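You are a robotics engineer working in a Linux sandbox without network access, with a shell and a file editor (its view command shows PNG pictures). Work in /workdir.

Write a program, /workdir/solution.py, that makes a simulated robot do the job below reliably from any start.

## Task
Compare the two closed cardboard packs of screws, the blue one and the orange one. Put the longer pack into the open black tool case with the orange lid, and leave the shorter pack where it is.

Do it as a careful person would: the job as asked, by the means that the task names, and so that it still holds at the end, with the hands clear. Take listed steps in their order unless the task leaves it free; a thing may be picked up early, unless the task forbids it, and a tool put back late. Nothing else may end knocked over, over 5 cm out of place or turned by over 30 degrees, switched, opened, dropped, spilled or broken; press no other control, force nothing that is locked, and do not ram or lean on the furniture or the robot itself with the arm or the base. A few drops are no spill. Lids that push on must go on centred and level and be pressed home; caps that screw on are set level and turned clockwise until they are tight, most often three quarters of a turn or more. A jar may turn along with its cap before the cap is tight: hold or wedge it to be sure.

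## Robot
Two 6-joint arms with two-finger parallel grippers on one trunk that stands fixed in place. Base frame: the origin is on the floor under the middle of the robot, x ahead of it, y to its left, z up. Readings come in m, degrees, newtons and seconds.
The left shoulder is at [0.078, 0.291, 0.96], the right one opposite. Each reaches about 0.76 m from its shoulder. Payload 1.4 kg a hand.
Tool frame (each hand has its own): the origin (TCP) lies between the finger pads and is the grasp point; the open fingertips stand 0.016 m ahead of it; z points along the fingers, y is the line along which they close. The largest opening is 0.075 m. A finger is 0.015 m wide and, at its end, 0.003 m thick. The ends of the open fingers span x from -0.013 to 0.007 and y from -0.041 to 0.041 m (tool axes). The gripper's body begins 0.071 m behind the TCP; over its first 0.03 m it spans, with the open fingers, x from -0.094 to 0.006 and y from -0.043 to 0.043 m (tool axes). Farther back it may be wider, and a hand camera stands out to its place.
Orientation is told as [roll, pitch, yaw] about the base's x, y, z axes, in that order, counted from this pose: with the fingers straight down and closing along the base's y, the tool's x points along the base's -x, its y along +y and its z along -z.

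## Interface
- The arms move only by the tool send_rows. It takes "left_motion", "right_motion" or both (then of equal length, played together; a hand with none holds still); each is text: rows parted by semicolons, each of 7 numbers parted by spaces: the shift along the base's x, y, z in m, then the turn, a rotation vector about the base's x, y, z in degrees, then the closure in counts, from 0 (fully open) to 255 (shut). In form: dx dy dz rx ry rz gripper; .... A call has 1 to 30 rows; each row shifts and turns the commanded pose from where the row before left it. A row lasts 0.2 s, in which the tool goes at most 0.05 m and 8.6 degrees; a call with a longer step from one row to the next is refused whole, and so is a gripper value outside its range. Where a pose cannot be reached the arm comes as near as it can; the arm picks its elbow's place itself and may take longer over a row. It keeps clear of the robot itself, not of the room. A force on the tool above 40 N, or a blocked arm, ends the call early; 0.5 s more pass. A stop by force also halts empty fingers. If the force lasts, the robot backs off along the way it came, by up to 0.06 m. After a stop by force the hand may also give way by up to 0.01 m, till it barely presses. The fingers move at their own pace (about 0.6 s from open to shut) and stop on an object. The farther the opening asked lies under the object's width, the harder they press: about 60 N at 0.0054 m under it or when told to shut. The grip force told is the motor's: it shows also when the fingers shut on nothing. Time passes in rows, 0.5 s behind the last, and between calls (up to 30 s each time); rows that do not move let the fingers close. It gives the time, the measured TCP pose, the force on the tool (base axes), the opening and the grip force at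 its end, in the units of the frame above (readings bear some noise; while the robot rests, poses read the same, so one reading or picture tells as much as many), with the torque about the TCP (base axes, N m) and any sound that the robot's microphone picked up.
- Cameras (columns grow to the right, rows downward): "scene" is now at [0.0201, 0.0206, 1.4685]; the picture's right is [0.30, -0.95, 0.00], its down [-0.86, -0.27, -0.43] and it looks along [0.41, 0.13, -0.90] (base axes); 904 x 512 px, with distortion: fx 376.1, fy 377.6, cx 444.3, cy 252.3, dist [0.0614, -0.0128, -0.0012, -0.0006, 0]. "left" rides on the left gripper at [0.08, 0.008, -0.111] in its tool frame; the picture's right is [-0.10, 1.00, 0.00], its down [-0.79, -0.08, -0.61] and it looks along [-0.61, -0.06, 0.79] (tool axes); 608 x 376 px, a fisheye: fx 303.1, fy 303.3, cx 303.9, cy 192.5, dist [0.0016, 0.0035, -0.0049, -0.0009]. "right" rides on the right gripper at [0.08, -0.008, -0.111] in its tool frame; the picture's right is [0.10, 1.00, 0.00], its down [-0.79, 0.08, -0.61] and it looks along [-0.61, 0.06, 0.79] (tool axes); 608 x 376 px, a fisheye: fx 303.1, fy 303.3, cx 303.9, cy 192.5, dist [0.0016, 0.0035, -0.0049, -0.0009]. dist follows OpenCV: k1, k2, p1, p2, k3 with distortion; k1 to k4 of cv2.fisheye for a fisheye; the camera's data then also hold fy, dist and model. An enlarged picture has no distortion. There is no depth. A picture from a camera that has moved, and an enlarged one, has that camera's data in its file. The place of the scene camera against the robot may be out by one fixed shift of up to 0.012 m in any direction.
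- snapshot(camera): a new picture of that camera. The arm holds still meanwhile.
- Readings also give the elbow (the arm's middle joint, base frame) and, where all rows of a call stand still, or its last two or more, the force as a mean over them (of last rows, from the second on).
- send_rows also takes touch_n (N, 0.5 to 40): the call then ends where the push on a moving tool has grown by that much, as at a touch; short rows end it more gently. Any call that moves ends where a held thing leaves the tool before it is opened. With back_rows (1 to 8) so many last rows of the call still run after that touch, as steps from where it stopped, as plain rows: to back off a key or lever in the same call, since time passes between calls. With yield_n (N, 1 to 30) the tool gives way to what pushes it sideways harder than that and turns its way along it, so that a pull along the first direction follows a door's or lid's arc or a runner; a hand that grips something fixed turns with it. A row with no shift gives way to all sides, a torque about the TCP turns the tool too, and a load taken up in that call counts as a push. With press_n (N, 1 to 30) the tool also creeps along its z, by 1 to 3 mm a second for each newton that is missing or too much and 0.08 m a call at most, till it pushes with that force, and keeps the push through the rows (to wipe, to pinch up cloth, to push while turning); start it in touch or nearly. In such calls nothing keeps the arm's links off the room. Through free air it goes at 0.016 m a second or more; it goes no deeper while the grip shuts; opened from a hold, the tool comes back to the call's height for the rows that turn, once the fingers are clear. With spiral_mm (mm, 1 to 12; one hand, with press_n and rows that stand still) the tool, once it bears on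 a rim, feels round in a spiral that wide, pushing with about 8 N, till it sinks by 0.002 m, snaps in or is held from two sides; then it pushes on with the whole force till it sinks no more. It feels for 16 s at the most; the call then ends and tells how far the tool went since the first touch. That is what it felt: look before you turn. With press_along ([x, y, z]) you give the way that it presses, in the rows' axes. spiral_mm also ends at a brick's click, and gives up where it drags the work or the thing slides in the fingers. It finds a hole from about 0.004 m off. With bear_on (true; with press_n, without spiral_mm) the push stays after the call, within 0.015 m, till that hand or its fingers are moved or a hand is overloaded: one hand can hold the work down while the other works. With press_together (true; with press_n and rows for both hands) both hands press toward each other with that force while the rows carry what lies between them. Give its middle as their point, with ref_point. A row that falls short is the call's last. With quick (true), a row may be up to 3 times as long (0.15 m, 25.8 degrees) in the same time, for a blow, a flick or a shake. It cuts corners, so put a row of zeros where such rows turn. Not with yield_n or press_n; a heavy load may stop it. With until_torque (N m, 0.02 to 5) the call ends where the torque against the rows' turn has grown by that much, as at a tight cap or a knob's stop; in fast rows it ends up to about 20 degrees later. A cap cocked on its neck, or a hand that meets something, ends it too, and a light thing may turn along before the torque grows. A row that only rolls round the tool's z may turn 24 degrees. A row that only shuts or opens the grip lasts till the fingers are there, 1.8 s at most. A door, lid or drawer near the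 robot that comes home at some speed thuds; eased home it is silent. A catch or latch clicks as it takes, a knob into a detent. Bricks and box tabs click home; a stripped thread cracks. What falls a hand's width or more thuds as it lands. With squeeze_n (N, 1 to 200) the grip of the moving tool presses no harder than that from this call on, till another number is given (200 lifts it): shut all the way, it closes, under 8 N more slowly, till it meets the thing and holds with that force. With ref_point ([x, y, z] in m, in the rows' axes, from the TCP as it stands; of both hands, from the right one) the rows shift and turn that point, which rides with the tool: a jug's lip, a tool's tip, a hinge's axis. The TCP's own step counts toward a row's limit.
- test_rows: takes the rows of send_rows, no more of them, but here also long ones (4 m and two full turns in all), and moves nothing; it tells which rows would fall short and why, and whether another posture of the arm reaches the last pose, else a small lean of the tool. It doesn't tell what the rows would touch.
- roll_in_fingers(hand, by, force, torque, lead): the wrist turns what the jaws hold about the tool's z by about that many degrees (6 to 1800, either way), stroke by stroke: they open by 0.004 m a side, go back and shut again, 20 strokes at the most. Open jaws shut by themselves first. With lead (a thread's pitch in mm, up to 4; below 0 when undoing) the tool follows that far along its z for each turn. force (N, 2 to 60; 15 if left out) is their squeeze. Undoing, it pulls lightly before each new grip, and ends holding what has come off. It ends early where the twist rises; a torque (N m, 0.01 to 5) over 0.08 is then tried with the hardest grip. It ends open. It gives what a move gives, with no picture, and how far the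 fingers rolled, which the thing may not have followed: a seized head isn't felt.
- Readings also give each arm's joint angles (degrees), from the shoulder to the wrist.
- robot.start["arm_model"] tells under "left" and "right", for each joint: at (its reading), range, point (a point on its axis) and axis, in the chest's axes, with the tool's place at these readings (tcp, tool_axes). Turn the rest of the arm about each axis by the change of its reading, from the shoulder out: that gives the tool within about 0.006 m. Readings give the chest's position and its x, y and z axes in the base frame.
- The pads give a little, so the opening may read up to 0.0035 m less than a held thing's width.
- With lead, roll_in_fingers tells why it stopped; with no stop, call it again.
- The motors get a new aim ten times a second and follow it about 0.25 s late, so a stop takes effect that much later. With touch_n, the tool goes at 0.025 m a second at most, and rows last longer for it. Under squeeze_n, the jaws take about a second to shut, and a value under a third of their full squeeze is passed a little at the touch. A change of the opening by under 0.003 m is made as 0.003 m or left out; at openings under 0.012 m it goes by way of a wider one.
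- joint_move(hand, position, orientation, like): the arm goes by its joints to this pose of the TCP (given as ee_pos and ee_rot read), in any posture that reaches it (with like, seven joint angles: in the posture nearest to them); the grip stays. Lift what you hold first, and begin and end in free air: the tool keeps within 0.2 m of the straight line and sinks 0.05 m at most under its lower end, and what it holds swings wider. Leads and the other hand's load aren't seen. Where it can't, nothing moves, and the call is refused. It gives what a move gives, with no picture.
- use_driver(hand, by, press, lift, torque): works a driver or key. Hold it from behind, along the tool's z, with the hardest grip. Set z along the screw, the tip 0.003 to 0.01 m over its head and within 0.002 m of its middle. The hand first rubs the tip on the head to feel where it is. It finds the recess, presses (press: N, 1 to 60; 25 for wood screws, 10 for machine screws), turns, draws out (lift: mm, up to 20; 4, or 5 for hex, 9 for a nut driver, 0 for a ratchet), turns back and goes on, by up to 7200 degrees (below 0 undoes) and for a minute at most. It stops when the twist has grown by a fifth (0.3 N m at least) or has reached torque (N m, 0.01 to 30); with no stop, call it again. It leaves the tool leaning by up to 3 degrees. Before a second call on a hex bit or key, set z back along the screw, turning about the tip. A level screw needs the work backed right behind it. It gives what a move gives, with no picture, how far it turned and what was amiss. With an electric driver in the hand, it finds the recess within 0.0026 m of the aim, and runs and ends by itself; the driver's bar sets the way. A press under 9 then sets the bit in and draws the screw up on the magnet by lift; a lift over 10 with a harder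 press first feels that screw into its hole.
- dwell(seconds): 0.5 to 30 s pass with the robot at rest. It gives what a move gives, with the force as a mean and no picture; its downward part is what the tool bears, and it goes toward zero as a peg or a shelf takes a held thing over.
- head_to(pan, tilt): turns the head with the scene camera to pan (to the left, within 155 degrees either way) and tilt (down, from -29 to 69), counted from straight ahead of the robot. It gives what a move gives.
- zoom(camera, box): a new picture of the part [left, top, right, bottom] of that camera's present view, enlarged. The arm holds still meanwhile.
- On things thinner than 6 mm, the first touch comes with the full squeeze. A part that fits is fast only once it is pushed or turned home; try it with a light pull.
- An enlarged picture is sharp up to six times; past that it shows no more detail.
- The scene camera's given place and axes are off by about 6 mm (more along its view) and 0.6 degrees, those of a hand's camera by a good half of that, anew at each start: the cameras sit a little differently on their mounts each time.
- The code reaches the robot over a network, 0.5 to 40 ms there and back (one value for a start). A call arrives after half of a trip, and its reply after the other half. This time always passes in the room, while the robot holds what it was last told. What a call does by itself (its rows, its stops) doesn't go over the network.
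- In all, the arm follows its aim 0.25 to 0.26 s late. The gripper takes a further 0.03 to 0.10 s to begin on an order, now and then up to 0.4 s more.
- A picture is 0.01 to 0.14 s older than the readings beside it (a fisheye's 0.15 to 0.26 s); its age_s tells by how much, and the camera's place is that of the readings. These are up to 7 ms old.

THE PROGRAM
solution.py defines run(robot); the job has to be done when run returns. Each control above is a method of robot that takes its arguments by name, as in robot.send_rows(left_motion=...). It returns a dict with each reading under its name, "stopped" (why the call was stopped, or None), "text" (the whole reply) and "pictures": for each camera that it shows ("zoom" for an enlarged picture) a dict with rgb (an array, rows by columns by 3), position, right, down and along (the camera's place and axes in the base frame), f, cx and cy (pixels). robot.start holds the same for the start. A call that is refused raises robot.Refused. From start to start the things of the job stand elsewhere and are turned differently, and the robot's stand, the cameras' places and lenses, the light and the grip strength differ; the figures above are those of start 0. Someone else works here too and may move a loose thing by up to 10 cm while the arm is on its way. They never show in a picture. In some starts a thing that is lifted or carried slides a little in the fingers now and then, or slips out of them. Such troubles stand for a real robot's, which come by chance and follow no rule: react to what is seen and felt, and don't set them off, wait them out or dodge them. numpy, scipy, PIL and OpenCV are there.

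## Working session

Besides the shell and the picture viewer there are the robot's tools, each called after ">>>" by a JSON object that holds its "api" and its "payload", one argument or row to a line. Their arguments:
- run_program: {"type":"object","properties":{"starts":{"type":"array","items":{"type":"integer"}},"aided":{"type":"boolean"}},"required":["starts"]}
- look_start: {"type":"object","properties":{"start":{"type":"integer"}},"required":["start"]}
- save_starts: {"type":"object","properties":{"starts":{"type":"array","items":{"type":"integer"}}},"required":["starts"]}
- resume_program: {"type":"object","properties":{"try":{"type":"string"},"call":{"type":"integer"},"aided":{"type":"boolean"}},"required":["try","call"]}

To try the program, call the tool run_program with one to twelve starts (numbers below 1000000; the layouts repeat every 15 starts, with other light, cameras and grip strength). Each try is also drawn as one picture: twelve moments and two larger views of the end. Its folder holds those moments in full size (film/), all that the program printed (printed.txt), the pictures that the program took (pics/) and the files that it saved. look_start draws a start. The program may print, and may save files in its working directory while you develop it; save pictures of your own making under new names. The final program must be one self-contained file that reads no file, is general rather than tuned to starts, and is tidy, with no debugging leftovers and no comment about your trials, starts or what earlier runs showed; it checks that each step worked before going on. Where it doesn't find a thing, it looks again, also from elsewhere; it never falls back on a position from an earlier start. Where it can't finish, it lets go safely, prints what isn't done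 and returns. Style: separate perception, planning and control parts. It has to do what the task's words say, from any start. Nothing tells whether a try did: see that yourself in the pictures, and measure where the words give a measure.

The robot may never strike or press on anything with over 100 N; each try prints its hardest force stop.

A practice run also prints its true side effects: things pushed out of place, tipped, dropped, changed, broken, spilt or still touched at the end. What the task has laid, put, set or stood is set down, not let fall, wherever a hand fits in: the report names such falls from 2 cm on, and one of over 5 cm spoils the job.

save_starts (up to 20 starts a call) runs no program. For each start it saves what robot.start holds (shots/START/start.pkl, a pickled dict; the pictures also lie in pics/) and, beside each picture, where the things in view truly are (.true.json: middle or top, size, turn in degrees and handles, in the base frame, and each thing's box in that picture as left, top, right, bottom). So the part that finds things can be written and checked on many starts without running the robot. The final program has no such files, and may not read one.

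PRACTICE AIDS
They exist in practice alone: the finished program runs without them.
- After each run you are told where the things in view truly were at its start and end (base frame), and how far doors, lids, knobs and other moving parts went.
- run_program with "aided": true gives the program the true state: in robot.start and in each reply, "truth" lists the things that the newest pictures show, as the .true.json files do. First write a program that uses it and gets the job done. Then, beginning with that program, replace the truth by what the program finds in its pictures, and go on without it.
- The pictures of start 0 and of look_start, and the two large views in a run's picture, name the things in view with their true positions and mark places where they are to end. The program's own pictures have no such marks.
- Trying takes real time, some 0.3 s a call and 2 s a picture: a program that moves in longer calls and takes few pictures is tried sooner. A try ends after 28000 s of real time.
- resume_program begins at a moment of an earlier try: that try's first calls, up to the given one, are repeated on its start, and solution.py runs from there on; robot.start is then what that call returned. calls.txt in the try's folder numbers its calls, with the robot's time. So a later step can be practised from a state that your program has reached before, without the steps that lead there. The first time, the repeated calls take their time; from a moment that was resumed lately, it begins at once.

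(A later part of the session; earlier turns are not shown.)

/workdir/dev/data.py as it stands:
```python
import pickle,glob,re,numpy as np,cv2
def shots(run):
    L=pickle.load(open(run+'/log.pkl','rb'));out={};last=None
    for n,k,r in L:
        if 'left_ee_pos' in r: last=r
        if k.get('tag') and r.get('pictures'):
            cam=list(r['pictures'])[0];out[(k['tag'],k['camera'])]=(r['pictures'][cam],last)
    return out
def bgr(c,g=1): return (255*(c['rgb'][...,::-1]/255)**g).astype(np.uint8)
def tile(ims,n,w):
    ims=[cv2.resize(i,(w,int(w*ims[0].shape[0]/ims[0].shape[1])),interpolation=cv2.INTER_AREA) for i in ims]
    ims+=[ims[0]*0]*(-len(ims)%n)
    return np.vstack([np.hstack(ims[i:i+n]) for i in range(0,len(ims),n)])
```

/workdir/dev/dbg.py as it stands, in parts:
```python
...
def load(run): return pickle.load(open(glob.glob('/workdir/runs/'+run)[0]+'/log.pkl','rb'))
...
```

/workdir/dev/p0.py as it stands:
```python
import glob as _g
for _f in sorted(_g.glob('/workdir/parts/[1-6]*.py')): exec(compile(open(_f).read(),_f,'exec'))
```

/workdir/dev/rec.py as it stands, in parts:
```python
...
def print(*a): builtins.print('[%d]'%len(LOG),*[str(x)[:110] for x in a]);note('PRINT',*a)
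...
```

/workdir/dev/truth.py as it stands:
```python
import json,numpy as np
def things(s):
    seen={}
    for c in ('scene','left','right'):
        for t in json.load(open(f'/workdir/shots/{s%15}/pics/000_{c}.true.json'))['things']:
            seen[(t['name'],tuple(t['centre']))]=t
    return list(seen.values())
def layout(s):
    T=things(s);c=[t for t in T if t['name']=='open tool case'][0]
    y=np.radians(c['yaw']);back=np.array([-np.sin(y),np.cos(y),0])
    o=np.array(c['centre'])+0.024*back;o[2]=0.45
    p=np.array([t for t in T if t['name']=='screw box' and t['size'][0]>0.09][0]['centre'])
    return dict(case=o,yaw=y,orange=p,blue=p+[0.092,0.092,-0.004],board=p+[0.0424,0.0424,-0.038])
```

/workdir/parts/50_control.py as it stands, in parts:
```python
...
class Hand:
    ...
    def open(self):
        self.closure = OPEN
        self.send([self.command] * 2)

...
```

```bash
cd /workdir; cut -c1-200 runs/010_start3/debug.txt | tail -n +5; echo; grep -v "send" runs/010_start14/debug.txt | cut -c1-200; grep send runs/010_start14/debug.txt | tail -22 | cut -c1-170
```

```text
[6] find_case 0.2s [694.9 -32.7 450.8] -54.1
[8] measure_pack 0.4s blue None
[9] measure_pack 0.1s blue [465.4 263.1 495.1] yaw 135.0 lean 0.0 size [85.  58.8 52.3]
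[10] measure_pack 0.1s orange [375.2 171.5 493.2] yaw 134.9 lean 0.0 size [102.2  61.   56.1]
[10] PRINT Lengths: blue 85 mm, orange 102 mm
[10] choose_plan 2.5s left case=True margin 10.7 grip [-0.2  0.  13.1] tilt 21 goal [611.7  52.3 506.2] yaw 124 lean 21
[10] plan_route 0.0s ok
[11]    send l 14 lead [ 0.1  0.3  0.2 -0.2 -0.5 -0.5] tcp [347.8 203.9 631.6] sag -1.5 F [1.1 1.2 2.5] op 74.9 0N  
[12] register 0.7s shift [-2.5 -5.8 -4.6] twist [ 0.5 -2.9  2.3] case [691.9 -39.2 446.5] -54.2 support ['69 0.81', '96 0.98', '91 1.00']
[12] locate_pack 0.0s [373.2 164.9 490.8] yaw 134.7 lean 0.1 size [102.2  61.   56.1] moved [-0.1  0.2  0.5]
[12] choose_plan 2.4s left case=True margin 8.6 grip [-0.7  0.  13.1] tilt 27 goal [610.6  42.6 501.4] yaw 127 lean 21
[12] plan_route 0.0s ok
[13]    send l 4 lead [ 0.2  0.5 -0.  -0.3 -0.2 -0.1] tcp [354.3 184.  558.8] sag -2.5 F [0.  0.6 1.4] op 74.9 0N  
[14] register 0.7s shift [ 0.5 -0.5 -1.2] twist [ 0.2  0.2 -0.3] case [692.2 -39.4 444.9] -54.2 support ['67 0.67', '123 0.86', '121 0.75']
[14] locate_pack 0.0s [373.5 164.  490.6] yaw 135.2 lean 0.9 size [102.2  61.   56.1] moved [-0.5  0.7  0. ]
[15]    send l 3 lead [-0.   0.5  0.2 -0.5 -0.2  0.2] tcp [354.9 181.4 556.8] sag -2.4 F [0.8 0.  2.2] op 74.9 0N  
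[16]    send l 7 lead [ 0.2  0.5 -0.   0.2  0.3  0.3] tcp [364.8 173.5 530.1] sag -2.4 F [-0.4  0.9  1.9] op 74.9 0N  
[17] register 0.7s shift [-0.1  0.5 -0.2] twist [-0.1  0.1 -0.1] case [691.9 -38.8 444.2] -54.3 support ['72 0.53', '138 0.78', '138 0.87']
[17] locate_pack 0.0s [373.9 164.8 490.9] yaw 135.3 lean 1.2 size [102.2  61.   56.1] moved [ 0.1 -0.1  0.2]
[18]    send l 7 lead [ 0.4  0.6 -0.3  0.3  0.4  0.3] tcp [373.4 165.2 504.8] sag -3.3 F [-0.2  0.9  2.8] op 74.9 0N  
[19]    send l 5 lead [ 0.3  0.6 -0.2  0.2  0.3  0.4] tcp [373.5 165.4 504.7] sag -3.2 F [-1.   1.2  2.8] op 56.3 54N  
[20]    send l 9 lead [ 0.  -1.9  0.  -1.  -0.1  0.2] tcp [354.5 171.4 550.4] sag 11.2 F [ 0.5 -0.1 -7.9] op 56.3 54N  
[21] held_pack 0.1s grip [ 0.4 -0.1 13.8] -> [ 5.7 -0.2 16.1] turned 0.3
[21] register 0.2s shift [ 0.5 -0.3  0.5] twist [-0.1  0.1  0.1] case [692.3 -38.9 445. ] -54.3 support ['49 1.00', '123 0.88']
[21] plan_spot 0.7s left case=True margin 8.7 grip [ 5.7 -0.2 16.1] tilt 27 goal [615.4  37.1 499.9] yaw 127 lean 21
[21] plan_route 2.5s ok
[22]    send l 17 lead [ 0.1 -0.9 -2.  -2.8 -1.3 -0.4] tcp [595.7  52.9 653.5] sag 27.9 F [-5.6  2.6 -1.4] op 56.3 54N  
[23]    send l 4 lead [ 0.1 -1.  -2.  -3.9 -1.  -0.1] tcp [603.9  46.1 657.5] sag 31.5 F [-5.7  2.2 -1.1] op 56.3 54N  
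[24]    send l 3 lead [ 0.  -1.1 -1.5 -4.1 -0.7 -0. ] tcp [608.5  43.6 660.5] sag 31.5 F [-4.7  1.4 -1. ] op 56.3 54N  
[25] held_pack 0.1s grip [ 5.7 -0.2 16.1] -> [ 4.5 -0.3 15.8] turned 0.1
[25] register 0.1s shift [ 2.2  1.6 -1.8] twist [ 0.3  0.3 -0.3] case [695.8 -36.4 442.2] -54.3 support ['78 0.76', '0 0.00']
[25] plan_spot 0.9s left case=True margin 7.6 grip [ 4.5 -0.3 15.8] tilt 27 goal [619.2  40.9 497.2] yaw 131 lean 21
[26]    send l 5 lead [ 0.2 -1.1 -0.8 -4.4 -0.2  0.4] tcp [615.1  46.9 661.2] sag 28.0 F [ 0.1  1.5 -2.6] op 56.3 54N  
[27]    send l 3 lead [ 0.3 -1.1 -0.9 -4.4 -0.1  0.3] tcp [611.6  47.7 656.7] sag 28.5 F [ 0.8  0.6 -2.8] op 56.3 54N  
[28]    send l 8 lead [ 0.2 -1.5 -0.9 -4.7  0.   0.2] tcp [607.5  48.7 580.5] sag 33.3 F [-5.6  2.8  0.5] op 56.3 54N  
[29]    send l 3 lead [ 0.1 -1.7 -1.3 -4.  -0.6 -0. ] tcp [611.3  48.  582.8] sag 36.3 F [-0.9  0.2 -4.5] op 56.3 54N  
[30]    send l 6 lead [ 0.1 -1.  -1.8 -3.7 -0.9 -0.1] tcp [614.1  46.7 555.1] sag 31.7 F [-6.9  2.7  0.9] op 56.3 54N  
[31]    send l 3 lead [ 0.1 -1.2 -1.3 -3.8 -0.8 -0.1] tcp [613.4  46.2 551.7] sag 30.2 F [-6.8  2.7  0.6] op 56.3 54N  
[32]    send l 5 lead [ 0.1 -1.3 -0.9 -4.2 -0.6  0. ] tcp [611.3  47.  530. ] sag 30.5 F [-6.8  1.8  1.7] op 56.3 54N  
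[33]    send l 4 lead [ 0.1 -1.7 -0.4 -4.3 -0.6  0. ] tcp [611.6  47.2 524.3] sag 31.3 F [-4.5  2.  -0.9] op 56.3 54N  
[34]    send l 4 lead [ 0.1 -1.8 -0.4 -4.2 -0.6  0. ] tcp [611.6  47.3 518.7] sag 31.9 F [-1.7  1.3 -2.5] op 56.3 53N  
[35]    send l 4 lead [ 0.1 -1.3 -1.  -4.2 -0.6  0. ] tcp [611.5  46.7 515.3] sag 30.4 F [-3.5  1.3 -0.3] op 56.3 54N  
[36]    send l 5 lead [ 0.1 -2.2  0.5 -4.2 -0.6  0. ] tcp [611.9  46.8 508.9] sag 31.9 F [ 2.2 -0.4 -5.4] op 56.3 54N  
[37]    send l 7 lead [ 0.1  1.4 -2.9 -1.2 -0.2 -0.1] tcp [621.5  41.  520.8] sag 7.1 F [-1.8  1.4  1.8] op 56.3 54N  
[38]    send l 4 lead [ 0.  -2.2  0.4 -3.3 -0.3 -0.1] tcp [597.8  52.1 493.1] sag 27.3 F [ 2.4 -0.7 -5. ] op 56.3 54N  
[39]    send l 2 lead [ 0.1 -1.3  0.4 -0.2 -0.2  0.1] tcp [614.5  45.8 509.2] sag 11.2 F [ 0.7 -1.  -3.1] op 74.9 0N  
[40]    send l 2 lead [ 0.1 -1.3  0.4 -0.2 -0.2  0.1] tcp [614.5  45.8 509.2] sag 11.2 F [ 1.2 -0.6 -3.2] op 74.9 0N  
[41]    send l 7 lead [ 0.1 -1.1 -1.   0.9 -0.1  0.1] tcp [609.3  47.3 525.7] sag 15.5 F [-4.3  1.8 -0.1] op 74.9 0N  
[42]    send l 5 lead [ 0.1 -1.6  1.4 -0.4  0.   0.2] tcp [621.8  43.3 565.6] sag 9.1 F [ 3.8 -2.  -3.7] op 74.9 0N  
[43]    send l 6 lead [ 0.2 -1.5  1.   0.   0.2  0.2] tcp [613.7  45.9 616.4] sag 9.9 F [ 4.6 -2.  -4.4] op 74.9 0N  
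[43] plan_route 2.4s ok
[44]    send l 18 lead [-0.  -0.5 -0.   0.5  0.4  0.5] tcp [346.4 431.8 967.5] sag 2.8 F [5.1 2.3 0.9] op 74.9 0N  
[46] find_case 0.2s [693.3 -32.1 451.4] -54.3
[48] locate_pack 2.9s [630.6  43.5 459.2] yaw -51.7 lean 7.9 size [102.2  61.   56.1] moved [ 26.6  -6.7 -26.4]
[48] choose_plan 0.0s None
[48] PRINT Setback: no hand can take the pack where it lies
[50] find_case 0.3s [693.2 -32.1 451.5] -54.3
[52] locate_pack 3.1s [630.8  43.3 459.2] yaw -51.6 lean 7.8 size [102.2  61.   56.1] moved [ 0.1 -0.2  0. ]
[52] choose_plan 0.0s None
[52] PRINT Setback: no hand can take the pack where it lies
[54] find_case 0.3s [693.3 -32.1 451.4] -54.3
[56] locate_pack 3.0s [631.1  43.2 459. ] yaw -51.9 lean 8.3 size [102.2  61.   56.1] moved [ 0.3 -0.1 -0.3]
[56] choose_plan 0.0s None
[56] PRINT Setback: no hand can take the pack where it lies
[58] find_case 0.2s [693.  -32.3 451.5] -54.3
[60] locate_pack 3.2s [631.1  43.1 459. ] yaw -51.8 lean 8.2 size [102.2  61.   56.1] moved [ 0.  -0.1  0. ]
[60] choose_plan 0.0s None
[60] PRINT Setback: no hand can take the pack where it lies
[62] find_case 0.2s [693.  -32.1 451.5] -54.4
[64] locate_pack 3.1s [630.2  42.9 460.7] yaw -52.0 lean 8.5 size [102.2  61.   56.1] moved [-1.  -0.1  1.7]
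[64] PRINT Done: the orange pack is the longer one and lies in the case.

[6] find_case 0.3s [565.5 117.3 450.1] -45.6
[8] measure_pack 0.1s blue [421.6 383.4 497.4] yaw 135.3 lean 0.0 size [85.  61.1 54. ]
[9] measure_pack 0.2s orange [332.2 293.1 496.6] yaw 135.2 lean 0.0 size [101.7  61.   55.5]
[9] PRINT Lengths: blue 85 mm, orange 102 mm
[9] choose_plan 1.2s left case=True margin 30.0 grip [-0.   0.   8.6] tilt 29 goal [556.7 121.5 491. ] yaw 138 lean 1
[9] plan_route 0.0s ok
[11] register 0.7s shift [ -7.3 -14.8  -2.5] twist [ 3.6 -2.5 -3.6] case [558.5  99.8 452.4] -45.0 support ['67 0.72', '102 0.78', '120 0.88']
[11] locate_pack 0.0s [323.7 277.  496.5] yaw 135.3 lean 0.2 size [101.7  61.   55.5] moved [-0.4  0.4  0.7]
[11] choose_plan 1.4s left case=True margin 30.0 grip [ 0.  -0.   7.3] tilt 28 goal [554.8 104.8 490.2] yaw 135 lean 2
[11] plan_route 0.0s ok
[13] register 0.7s shift [-2.5  1.5  0.9] twist [0.4 0.2 0.2] case [555.8 101.3 452.8] -45.0 support ['56 0.68', '126 0.67', '130 0.89']
[13] locate_pack 0.0s [319.1 279.7 500.1] yaw 135.4 lean 0.1 size [101.7  61.   55.5] moved [-0.1  0.3  0.3]
[18] register 0.7s shift [ 0.4  0.1 -0.3] twist [-0.1  0.1  0. ] case [556.4 101.7 452.9] -45.1 support ['49 0.59', '138 0.70', '136 0.89']
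[18] locate_pack 0.0s [319.1 279.7 499.8] yaw 135.7 lean 0.1 size [101.7  61.   55.5] moved [-0.1  0.1  0.1]
[23] held_pack 0.1s grip [-0.1 -0.8  7.9] -> [ 5.7 -0.3 10.3] turned 1.1
[23] register 0.4s shift [ 0.5  0.5 -0.1] twist [0.1 0.1 0.2] case [556.4 102.7 452.2] -45.1 support ['44 0.82', '126 0.71']
[23] plan_spot 0.4s left case=True margin 30.0 grip [ 5.7 -0.3 10.3] tilt 27 goal [559.7 103.1 488. ] yaw 135 lean 0
[23] plan_route 2.8s ok
[26] held_pack 0.1s grip [ 5.7 -0.3 10.3] -> [ 2.5 -1.1 12.5] turned 3.9
[26] register 0.1s shift [ 1.1  1.1 -0.2] twist [-0.2  0.   0. ] case [558.1 104.4 451.9] -45.1 support ['47 0.96', '0 0.00']
[26] plan_spot 0.3s left case=True margin 30.0 grip [ 2.5 -1.1 12.5] tilt 31 goal [559.5 103.3 487.7] yaw 135 lean 0
[44] plan_route 2.5s ok
[47] find_case 0.3s [564.2 114.2 456. ] -44.9
[49] locate_pack 0.1s [569.2 113.2 490.1] yaw 135.7 lean 0.3 size [101.7  61.   55.5] moved [-2.2 -0.8  0.2]
[49] PRINT Done: the orange pack is the longer one and lies in the case.
[22]    send l 9 lead [ 0.1 -1.4  0.4 -0.9 -0.1  0.1] tcp [307.4 279.9 559.1] sag 6.4 F [-1.2 -0.4 -9.7] op 58.6 52N  
[24]    send l 21 lead [ 0.1 -0.8 -1.3 -1.3 -0.1  0.1] tcp [546.5 111.  642.2] sag 14.8 F [-6.2  1.5 -1.6] op 58.6 52N  
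[25]    send l 3 lead [ 0.2 -1.  -1.  -1.8 -0.1  0.1] tcp [555.1 107.7 644.4] sag 16.1 F [-6.   3.2 -2. ] op 58.6 52N  
[27]    send l 5 lead [-0.  -2.8 -0.2 -2.8 -0.9 -0. ] tcp [550.4 108.4 633.5] sag 30.5 F [ 4.5 -1.9 -8.3] op 58.6 52N  
[28]    send l 4 lead [-0.  -3.2 -0.3 -2.5 -0.8 -0. ] tcp [556.6 105.3 644.1] sag 34.3 F [ 3.8 -1.6 -7.5] op 58.6 52N  
[29]    send l 8 lead [-0.1 -0.9 -1.  -3.4 -0.7 -0.1] tcp [564.9 103.  591.4] sag 18.3 F [-5.9  1.1 -0.1] op 58.6 52N  
[30]    send l 4 lead [-0.2 -0.7 -1.2 -2.8 -0.6 -0.2] tcp [560.  105.3 576.4] sag 16.6 F [-4.9  1.2 -1.5] op 58.6 52N  
[31]    send l 6 lead [-0.1 -0.7 -1.8 -2.1 -0.4 -0.2] tcp [557.1 105.9 539. ] sag 17.6 F [-5.8  0.7  0.7] op 58.6 52N  
[32]    send l 4 lead [-0.1 -0.7 -1.8 -1.5 -0.3 -0.3] tcp [560.7 105.  520.9] sag 17.0 F [-7.   2.1  1.1] op 58.6 52N  
[33]    send l 3 lead [-0.  -0.6 -1.9 -1.5 -0.3 -0.3] tcp [560.7 105.  516.6] sag 16.3 F [-5.8  1.2  0.8] op 58.6 52N  
[34]    send l 3 lead [-0.1 -0.8 -1.6 -1.7 -0.3 -0.3] tcp [560.1 105.2 510.3] sag 17.6 F [-7.2  1.4 -0.1] op 58.6 52N  
[35]    send l 3 lead [-0.  -0.7 -1.7 -1.6 -0.3 -0.3] tcp [560.7 105.3 505.6] sag 17.4 F [-5.7  0.9  0.5] op 58.6 52N  
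[36]    send l 3 lead [-0.  -0.1 -1.7 -2.4 -0.3 -0.3] tcp [561.6 105.  504.6] sag 13.4 F [-8.   2.8  3.8] op 58.6 52N  
[37]    send l 3 lead [-0.   0.6 -2.  -3.4 -0.3 -0.4] tcp [561.8 104.7 503.9] sag 9.2 F [-6.9  2.2  4.8] op 58.6 51N  
[38]    send l 3 lead [-0.   1.  -1.5 -4.7 -0.4 -0.6] tcp [563.1 104.8 502.9] sag 5.2 F [-9.4  2.2  9.5] op 58.6 52N  
[39]    send l 6 lead [-0.1  0.  -0.2  0.  -0.1 -0.1] tcp [562.7 104.9 502.8] sag 0.5 F [ 2.  -1.4 -1.3] op 58.6 52N  
[40]    send l 2 lead [-0.1  0.   0.  -0.3 -0.2 -0.1] tcp [562.3 104.2 502.8] sag 0.5 F [-4.   1.7  2.5] op 75.0 0N  
[41]    send l 2 lead [-0.1  0.   0.  -0.3 -0.2 -0.1] tcp [562.4 104.2 502.9] sag 0.4 F [-3.4  1.   1.8] op 75.0 0N  
[42]    send l 4 lead [-0.1 -0.9  0.4 -0.7 -0.2 -0.1] tcp [557.4 106.2 516.7] sag 6.6 F [ 5.  -2.5 -5. ] op 75.0 0N  
[43]    send l 5 lead [-0.1 -0.9  0.1 -0.2 -0.  -0.1] tcp [561.8 104.3 551.3] sag 8.3 F [ 6.  -2.1 -5.7] op 75.0 0N  
[44]    send l 7 lead [-0.  -0.9  0.2  0.5  0.1  0. ] tcp [565.  103.6 627.8] sag 7.4 F [ 4.8 -2.  -3.7] op 75.0 0N  
[45]    send l 16 lead [-0.2 -0.7  0.2  0.1  0.2  0.2] tcp [346.9 432.4 968. ] sag 2.6 F [ 2.5  0.2 -0.6] op 75.0 0N  
```

View /workdir/runs/010_start3/film.png

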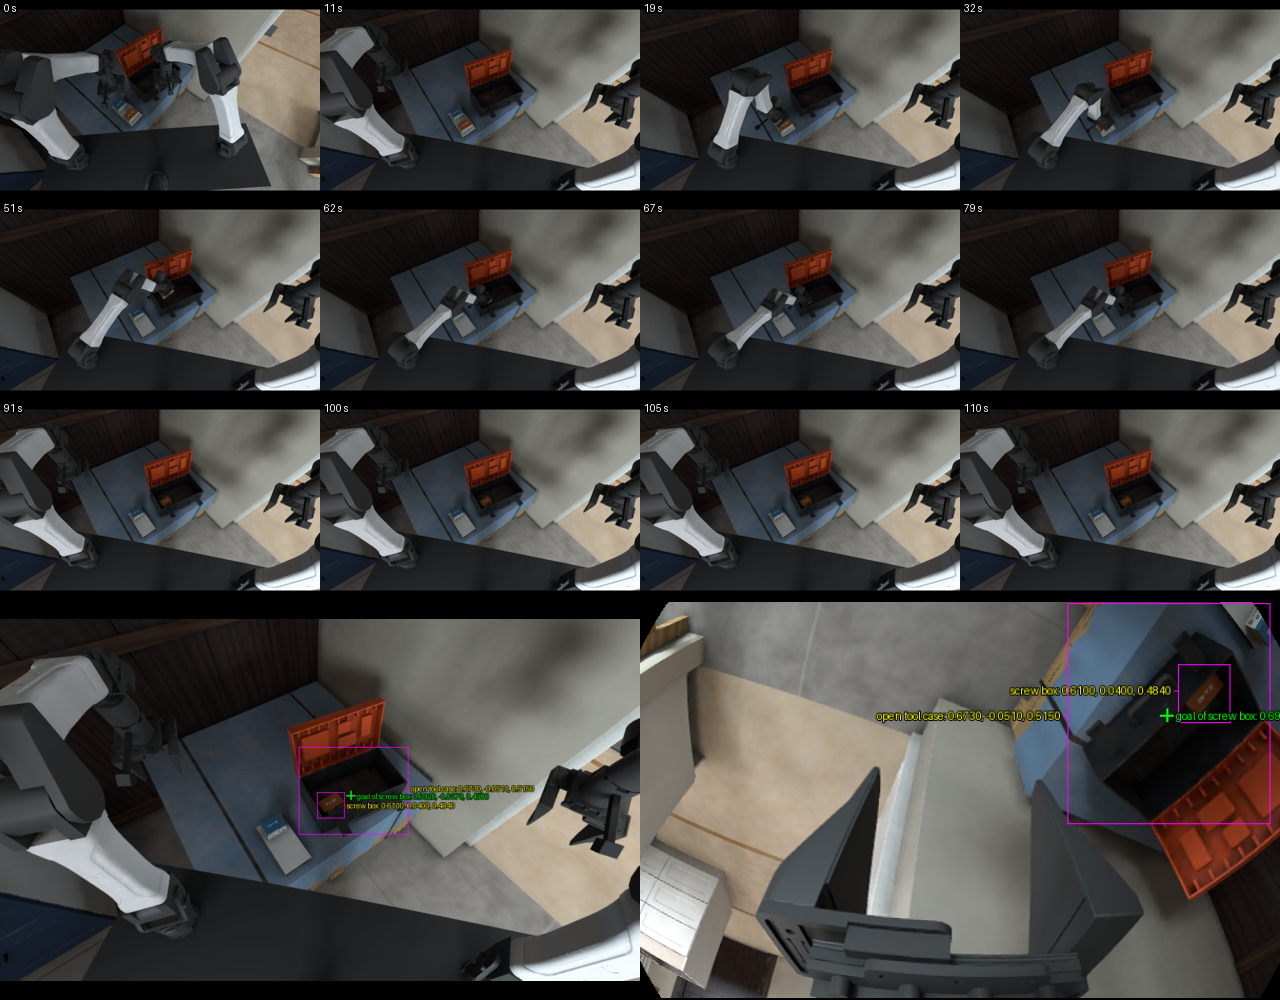

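```bash
cd /workdir; cat > /tmp/v.py <<'EOF'
exec(open('/workdir/dev/dbg.py').read())
np.set_printoptions(precision=1)
st,L,N=load('010_start3')
for n in N:
    if n[0]=='send' and 32<=n[1]<=41: print(n[1],'cmd',n[4],'read',n[6])
EOF
python /tmp/v.py
```

```text
32 cmd [ 21.7 104.5  35.9 -10.6  72.4 -22.7] read [ 21.6 105.8  36.8  -6.4  73.  -22.7]
33 cmd [ 21.7 106.3  33.2  -9.7  72.4 -22.7] read [ 21.6 108.   33.6  -5.4  73.  -22.7]
34 cmd [ 21.7 108.3  30.1  -8.6  72.4 -22.7] read [ 21.6 110.1  30.5  -4.4  73.  -22.7]
35 cmd [ 21.7 110.7  26.1  -7.1  72.4 -22.7] read [ 21.6 112.   27.1  -2.9  73.  -22.7]
36 cmd [ 21.7 114.1  20.3  -4.6  72.4 -22.7] read [ 21.6 116.3  19.8  -0.4  73.  -22.7]
37 cmd [ 21.7 118.3  14.   -1.2  72.4 -22.7] read [ 21.6 116.9  16.9   0.   72.6 -22.6]
38 cmd [ 21.6 116.9  16.9   0.   72.6 -22.6] read [ 21.6 119.1  16.5   3.3  72.9 -22.5]
39 cmd [ 21.6 116.9  16.9   0.   72.6 -22.6] read [ 21.5 118.2  16.5   0.2  72.8 -22.7]
40 cmd [ 21.6 116.9  16.9   0.   72.6 -22.6] read [ 21.5 118.2  16.5   0.2  72.8 -22.7]
41 cmd [ 21.6 104.7  37.9  -8.8  72.6 -22.6] read [ 21.5 105.8  38.9  -9.7  72.7 -22.7]
```

```bash
cd /workdir; ls; wc -l parts/*.py dev/*; cat dev/build.sh; cat parts/10_geometry.py parts/20_kinematics.py
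```

```text
dev
k0.py
parts
pics
runs
shots
show.py
solution.py
start0
  170 parts/10_geometry.py
   51 parts/20_kinematics.py
  506 parts/30_perception.py
  289 parts/40_planning.py
  154 parts/50_control.py
  293 parts/60_job.py
    3 dev/build.sh
   20 dev/camlib.py
   13 dev/data.py
   30 dev/dbg.py
   85 dev/exp5.py
   27 dev/explore1.py
   40 dev/explore2.py
   16 dev/explore3.py
   78 dev/explore4.py
   61 dev/feas.py
   47 dev/fingers.py
   25 dev/handerr.py
    8 dev/handpics.py
   33 dev/kin.py
    2 dev/p0.py
   59 dev/rec.py
   14 dev/t_plan.py
   13 dev/truth.py
 2037 total
cd /workdir
if [ "$1" = final ]; then cat parts/*.py > solution.py; else cat parts/*.py dev/rec.py > solution.py; fi
(cd /tmp && python -c "import runpy;runpy.run_path('/workdir/solution.py')") && wc -l solution.py
"""Put the longer of two screw packs into the open tool case.

Parts: geometry, perception, planning, control, and the job that ties them together.
Lengths are in metres, joint angles in degrees and all other angles in radians.
"""
import itertools
from dataclasses import dataclass, replace

import cv2
import numpy as np
from scipy.optimize import differential_evolution
from scipy.spatial.transform import Rotation

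# ======================================================================================
# Geometry
# ======================================================================================

UP = np.array([0.0, 0.0, 1.0])
FINGERS_DOWN = np.diag([-1.0, 1.0, -1.0])
SIGNS = np.array(list(itertools.product((-1.0, 1.0), repeat=3)))


def turn(axis, angle):
    """Rotation matrices about a coordinate axis, for one angle or an array of them."""
    angle = np.asarray(angle, float)
    i, j = (axis + 1) % 3, (axis + 2) % 3
    m = np.zeros(angle.shape + (3, 3))
    m[..., axis, axis] = 1.0
    m[..., i, i] = m[..., j, j] = np.cos(angle)
    m[..., j, i] = np.sin(angle)
    m[..., i, j] = -np.sin(angle)
    return m


def transposed(m):
    return np.swapaxes(m, -1, -2)


def angle_between(a, b):
    return Rotation.from_matrix(a @ transposed(b)).magnitude()


def best_of(merit, bounds, rounds=120, crowd=240):
    """The values within bounds with the highest merit, which is asked for many candidates at a time."""
    found = differential_evolution(lambda x: -merit(*x), bounds, strategy="randtobest1bin", maxiter=rounds,
                                   popsize=crowd // len(bounds), recombination=0.9, tol=0.0, atol=2e-5,
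                                   polish=False, vectorized=True, updating="deferred", seed=0)
    return found.x


@dataclass(frozen=True)
class Pose:
    """A rigid transform, or an array of them."""
    p: np.ndarray
    R: np.ndarray

    def __matmul__(self, other):
        return Pose(self.p + (self.R @ other.p[..., None])[..., 0], self.R @ other.R)

    def __getitem__(self, index):
        return Pose(self.p[index], self.R[index])

    def inverse(self):
        back = transposed(self.R)
        return Pose(-(back @ self.p[..., None])[..., 0], back)

    def apply(self, points):
        return self.p[..., None, :] + points @ transposed(self.R)

    def shifted(self, by):
        return Pose(self.p + by, self.R)

    def nudged(self, shift, rotvec):
        """Shifted, and turned about its own origin, both in the base's axes."""
        return Pose(self.p + shift, Rotation.from_rotvec(rotvec).as_matrix() @ self.R)


def offset(x, y, z):
    return Pose(np.array([x, y, z], float), np.eye(3))


def stacked(poses):
    return Pose(np.stack([pose.p for pose in poses]), np.stack([pose.R for pose in poses]))


def level_pose(position, yaw):
    return Pose(np.asarray(position, float), turn(2, yaw))


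@dataclass(frozen=True)
class Box:
    pose: Pose
    half: np.ndarray

    @property
    def centre(self):
        return self.pose.p

    def corners(self):
        return self.pose.apply(SIGNS * self.half)

    def local(self, points):
        return (points - self.pose.p) @ self.pose.R

    def distance(self, points):
        """Signed distance of points from the surface."""
        d = np.abs(self.local(points)) - self.half
        return np.linalg.norm(np.maximum(d, 0.0), axis=-1) + np.minimum(d.max(-1), 0.0)

    def hides(self, eye, points):
        """Which points the box hides from the eye."""
        start = self.local(eye)
        ray = self.local(points) - start + 1e-12
        a, b = (-self.half - start) / ray, (self.half - start) / ray
        enter, leave = np.minimum(a, b).max(-1), np.maximum(a, b).min(-1)
        return (enter < leave) & (enter < 1.0) & (leave > 0.0)

    def grown(self, by):
        return Box(self.pose, self.half + by)


def block(frame, low, high):
    """The box between two corners given in a frame."""
    low, high = np.array(low, float), np.array(high, float)
    return Box(frame @ offset(*(low + high) / 2), (high - low) / 2)


@dataclass(frozen=True)
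class Case:
    """The tool case. Its frame lies under the middle of the body, with y toward the hinge."""
    pose: Pose

    HALF_X, HALF_Y, HEIGHT, WALL = 0.2, 0.11, 0.13, 0.008
    LID_THICKNESS, LID_ANGLE = 0.043, np.radians(100.0)

    @property
    def table_z(self):
        return self.pose.p[2]

    def table(self):
        return block(self.pose, (-2, -2, -1), (2, 2, 0))

    def body(self):
        return block(self.pose, (-self.HALF_X, -self.HALF_Y, 0), (self.HALF_X, self.HALF_Y, self.HEIGHT))

    def hollow(self):
        x, y = self.HALF_X - self.WALL, self.HALF_Y - self.WALL
        return block(self.pose, (-x, -y, self.WALL), (x, y, self.HEIGHT))

    def lid(self):
        hinge = self.pose @ Pose(np.array([0, self.HALF_Y - 0.001, self.HEIGHT + 0.001]), turn(0, -self.LID_ANGLE))
        return block(hinge, (-self.HALF_X, -2 * self.HALF_Y, 0), (self.HALF_X, 0, self.LID_THICKNESS))

    def fittings(self):
        """The two open catches and the handle on the front."""
        y = -self.HALF_Y
        return [block(self.pose, (x - 0.022, y - 0.08, 0.072), (x + 0.022, y, 0.106)) for x in (-0.128, 0.128)] + [
            block(self.pose, (-0.07, y - 0.05, 0.055), (0.07, y, 0.095))]

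    def shell(self):
        """The four walls and the lid."""
        x, y, z, t = self.HALF_X, self.HALF_Y, self.HEIGHT, self.WALL
        walls = [((-x, -y, 0), (t - x, y, z)), ((x - t, -y, 0), (x, y, z)),
                 ((-x, -y, 0), (x, t - y, z)), ((-x, y - t, 0), (x, y, z))]
        return [block(self.pose, *wall) for wall in walls] + [self.lid()]

    def solids(self):
        return self.shell() + self.fittings()


# --------------------------------------------------------------------------------------
# The arms. Joints, from the shoulder out: swing, shoulder, elbow, wrist pitch, wrist yaw, roll.

SIDE = {"left": 1.0, "right": -1.0}
OTHER = {"left": "right", "right": "left"}
JOINT_LOW = np.array([-75.0, -40.0, 14.0, -88.0, 2.0, -118.0])
JOINT_HIGH = np.array([75.0, 118.0, 175.0, 88.0, 178.0, 118.0])
SHOULDER_OUT, UPPER_ARM, WRIST = 0.02, 0.264, 0.074
FOREARM = np.array([-0.06, 0.0, 0.245])
HAND = np.array([0.044, 0.0, 0.1663])
FULL_OPENING = 0.075


def arm_base(hand):
    return np.array([0.06, 0.3 * SIDE[hand], 0.96])


def links(hand, joints):
    """The frames of upper arm, forearm, wrist and tool."""
    q, side = np.radians(joints), SIDE[hand]
    swing = turn(2, -side * q[..., 0])
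    upper = Pose(arm_base(hand) + SHOULDER_OUT * swing[..., 0], swing @ turn(1, q[..., 1]))
    fore = upper @ Pose(UPPER_ARM * UP, turn(1, q[..., 2]))
    wrist = fore @ Pose(FOREARM, turn(1, q[..., 3]))
    roll = wrist @ Pose(WRIST * UP, turn(0, side * (np.pi / 2 - q[..., 4])) @ turn(2, -side * q[..., 5]))
    return upper, fore, wrist, roll @ offset(*HAND)


def tool_pose(hand, joints):
    return links(hand, joints)[3]


def solve_joints(hand, tool):
    """The joints for tool poses, and by how much the arm could stretch farther (below 0: out of reach)."""
    side = SIDE[hand]
    point = tool.p - tool.R @ HAND - arm_base(hand)
    swing = np.arctan2(point[..., 1], point[..., 0])
    m = turn(2, -swing) @ tool.R
    pitch = np.arctan2(m[..., 0, 2], m[..., 2, 2]) % (2 * np.pi)
    yaw = np.arcsin(np.clip(-m[..., 1, 2], -1.0, 1.0))
    roll = np.arctan2(m[..., 1, 0], m[..., 1, 1])
    out = np.hypot(point[..., 0], point[..., 1]) - SHOULDER_OUT - WRIST * np.sin(pitch)
    up = point[..., 2] - WRIST * np.cos(pitch)
    span, fore = np.hypot(out, up), np.linalg.norm(FOREARM)
    bend = np.arccos(np.clip((span ** 2 - UPPER_ARM ** 2 - fore ** 2) / (2 * UPPER_ARM * fore), -1.0, 1.0))
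    shoulder = np.arctan2(out, up) - np.arctan2(fore * np.sin(bend), UPPER_ARM + fore * np.cos(bend))
    elbow = bend + np.arctan2(-FOREARM[0], FOREARM[2])
    q = [-side * swing, shoulder, elbow, pitch - shoulder - elbow, np.pi / 2 - side * yaw, -side * roll]
    return np.degrees(np.stack(q, -1)), UPPER_ARM + fore - span
```

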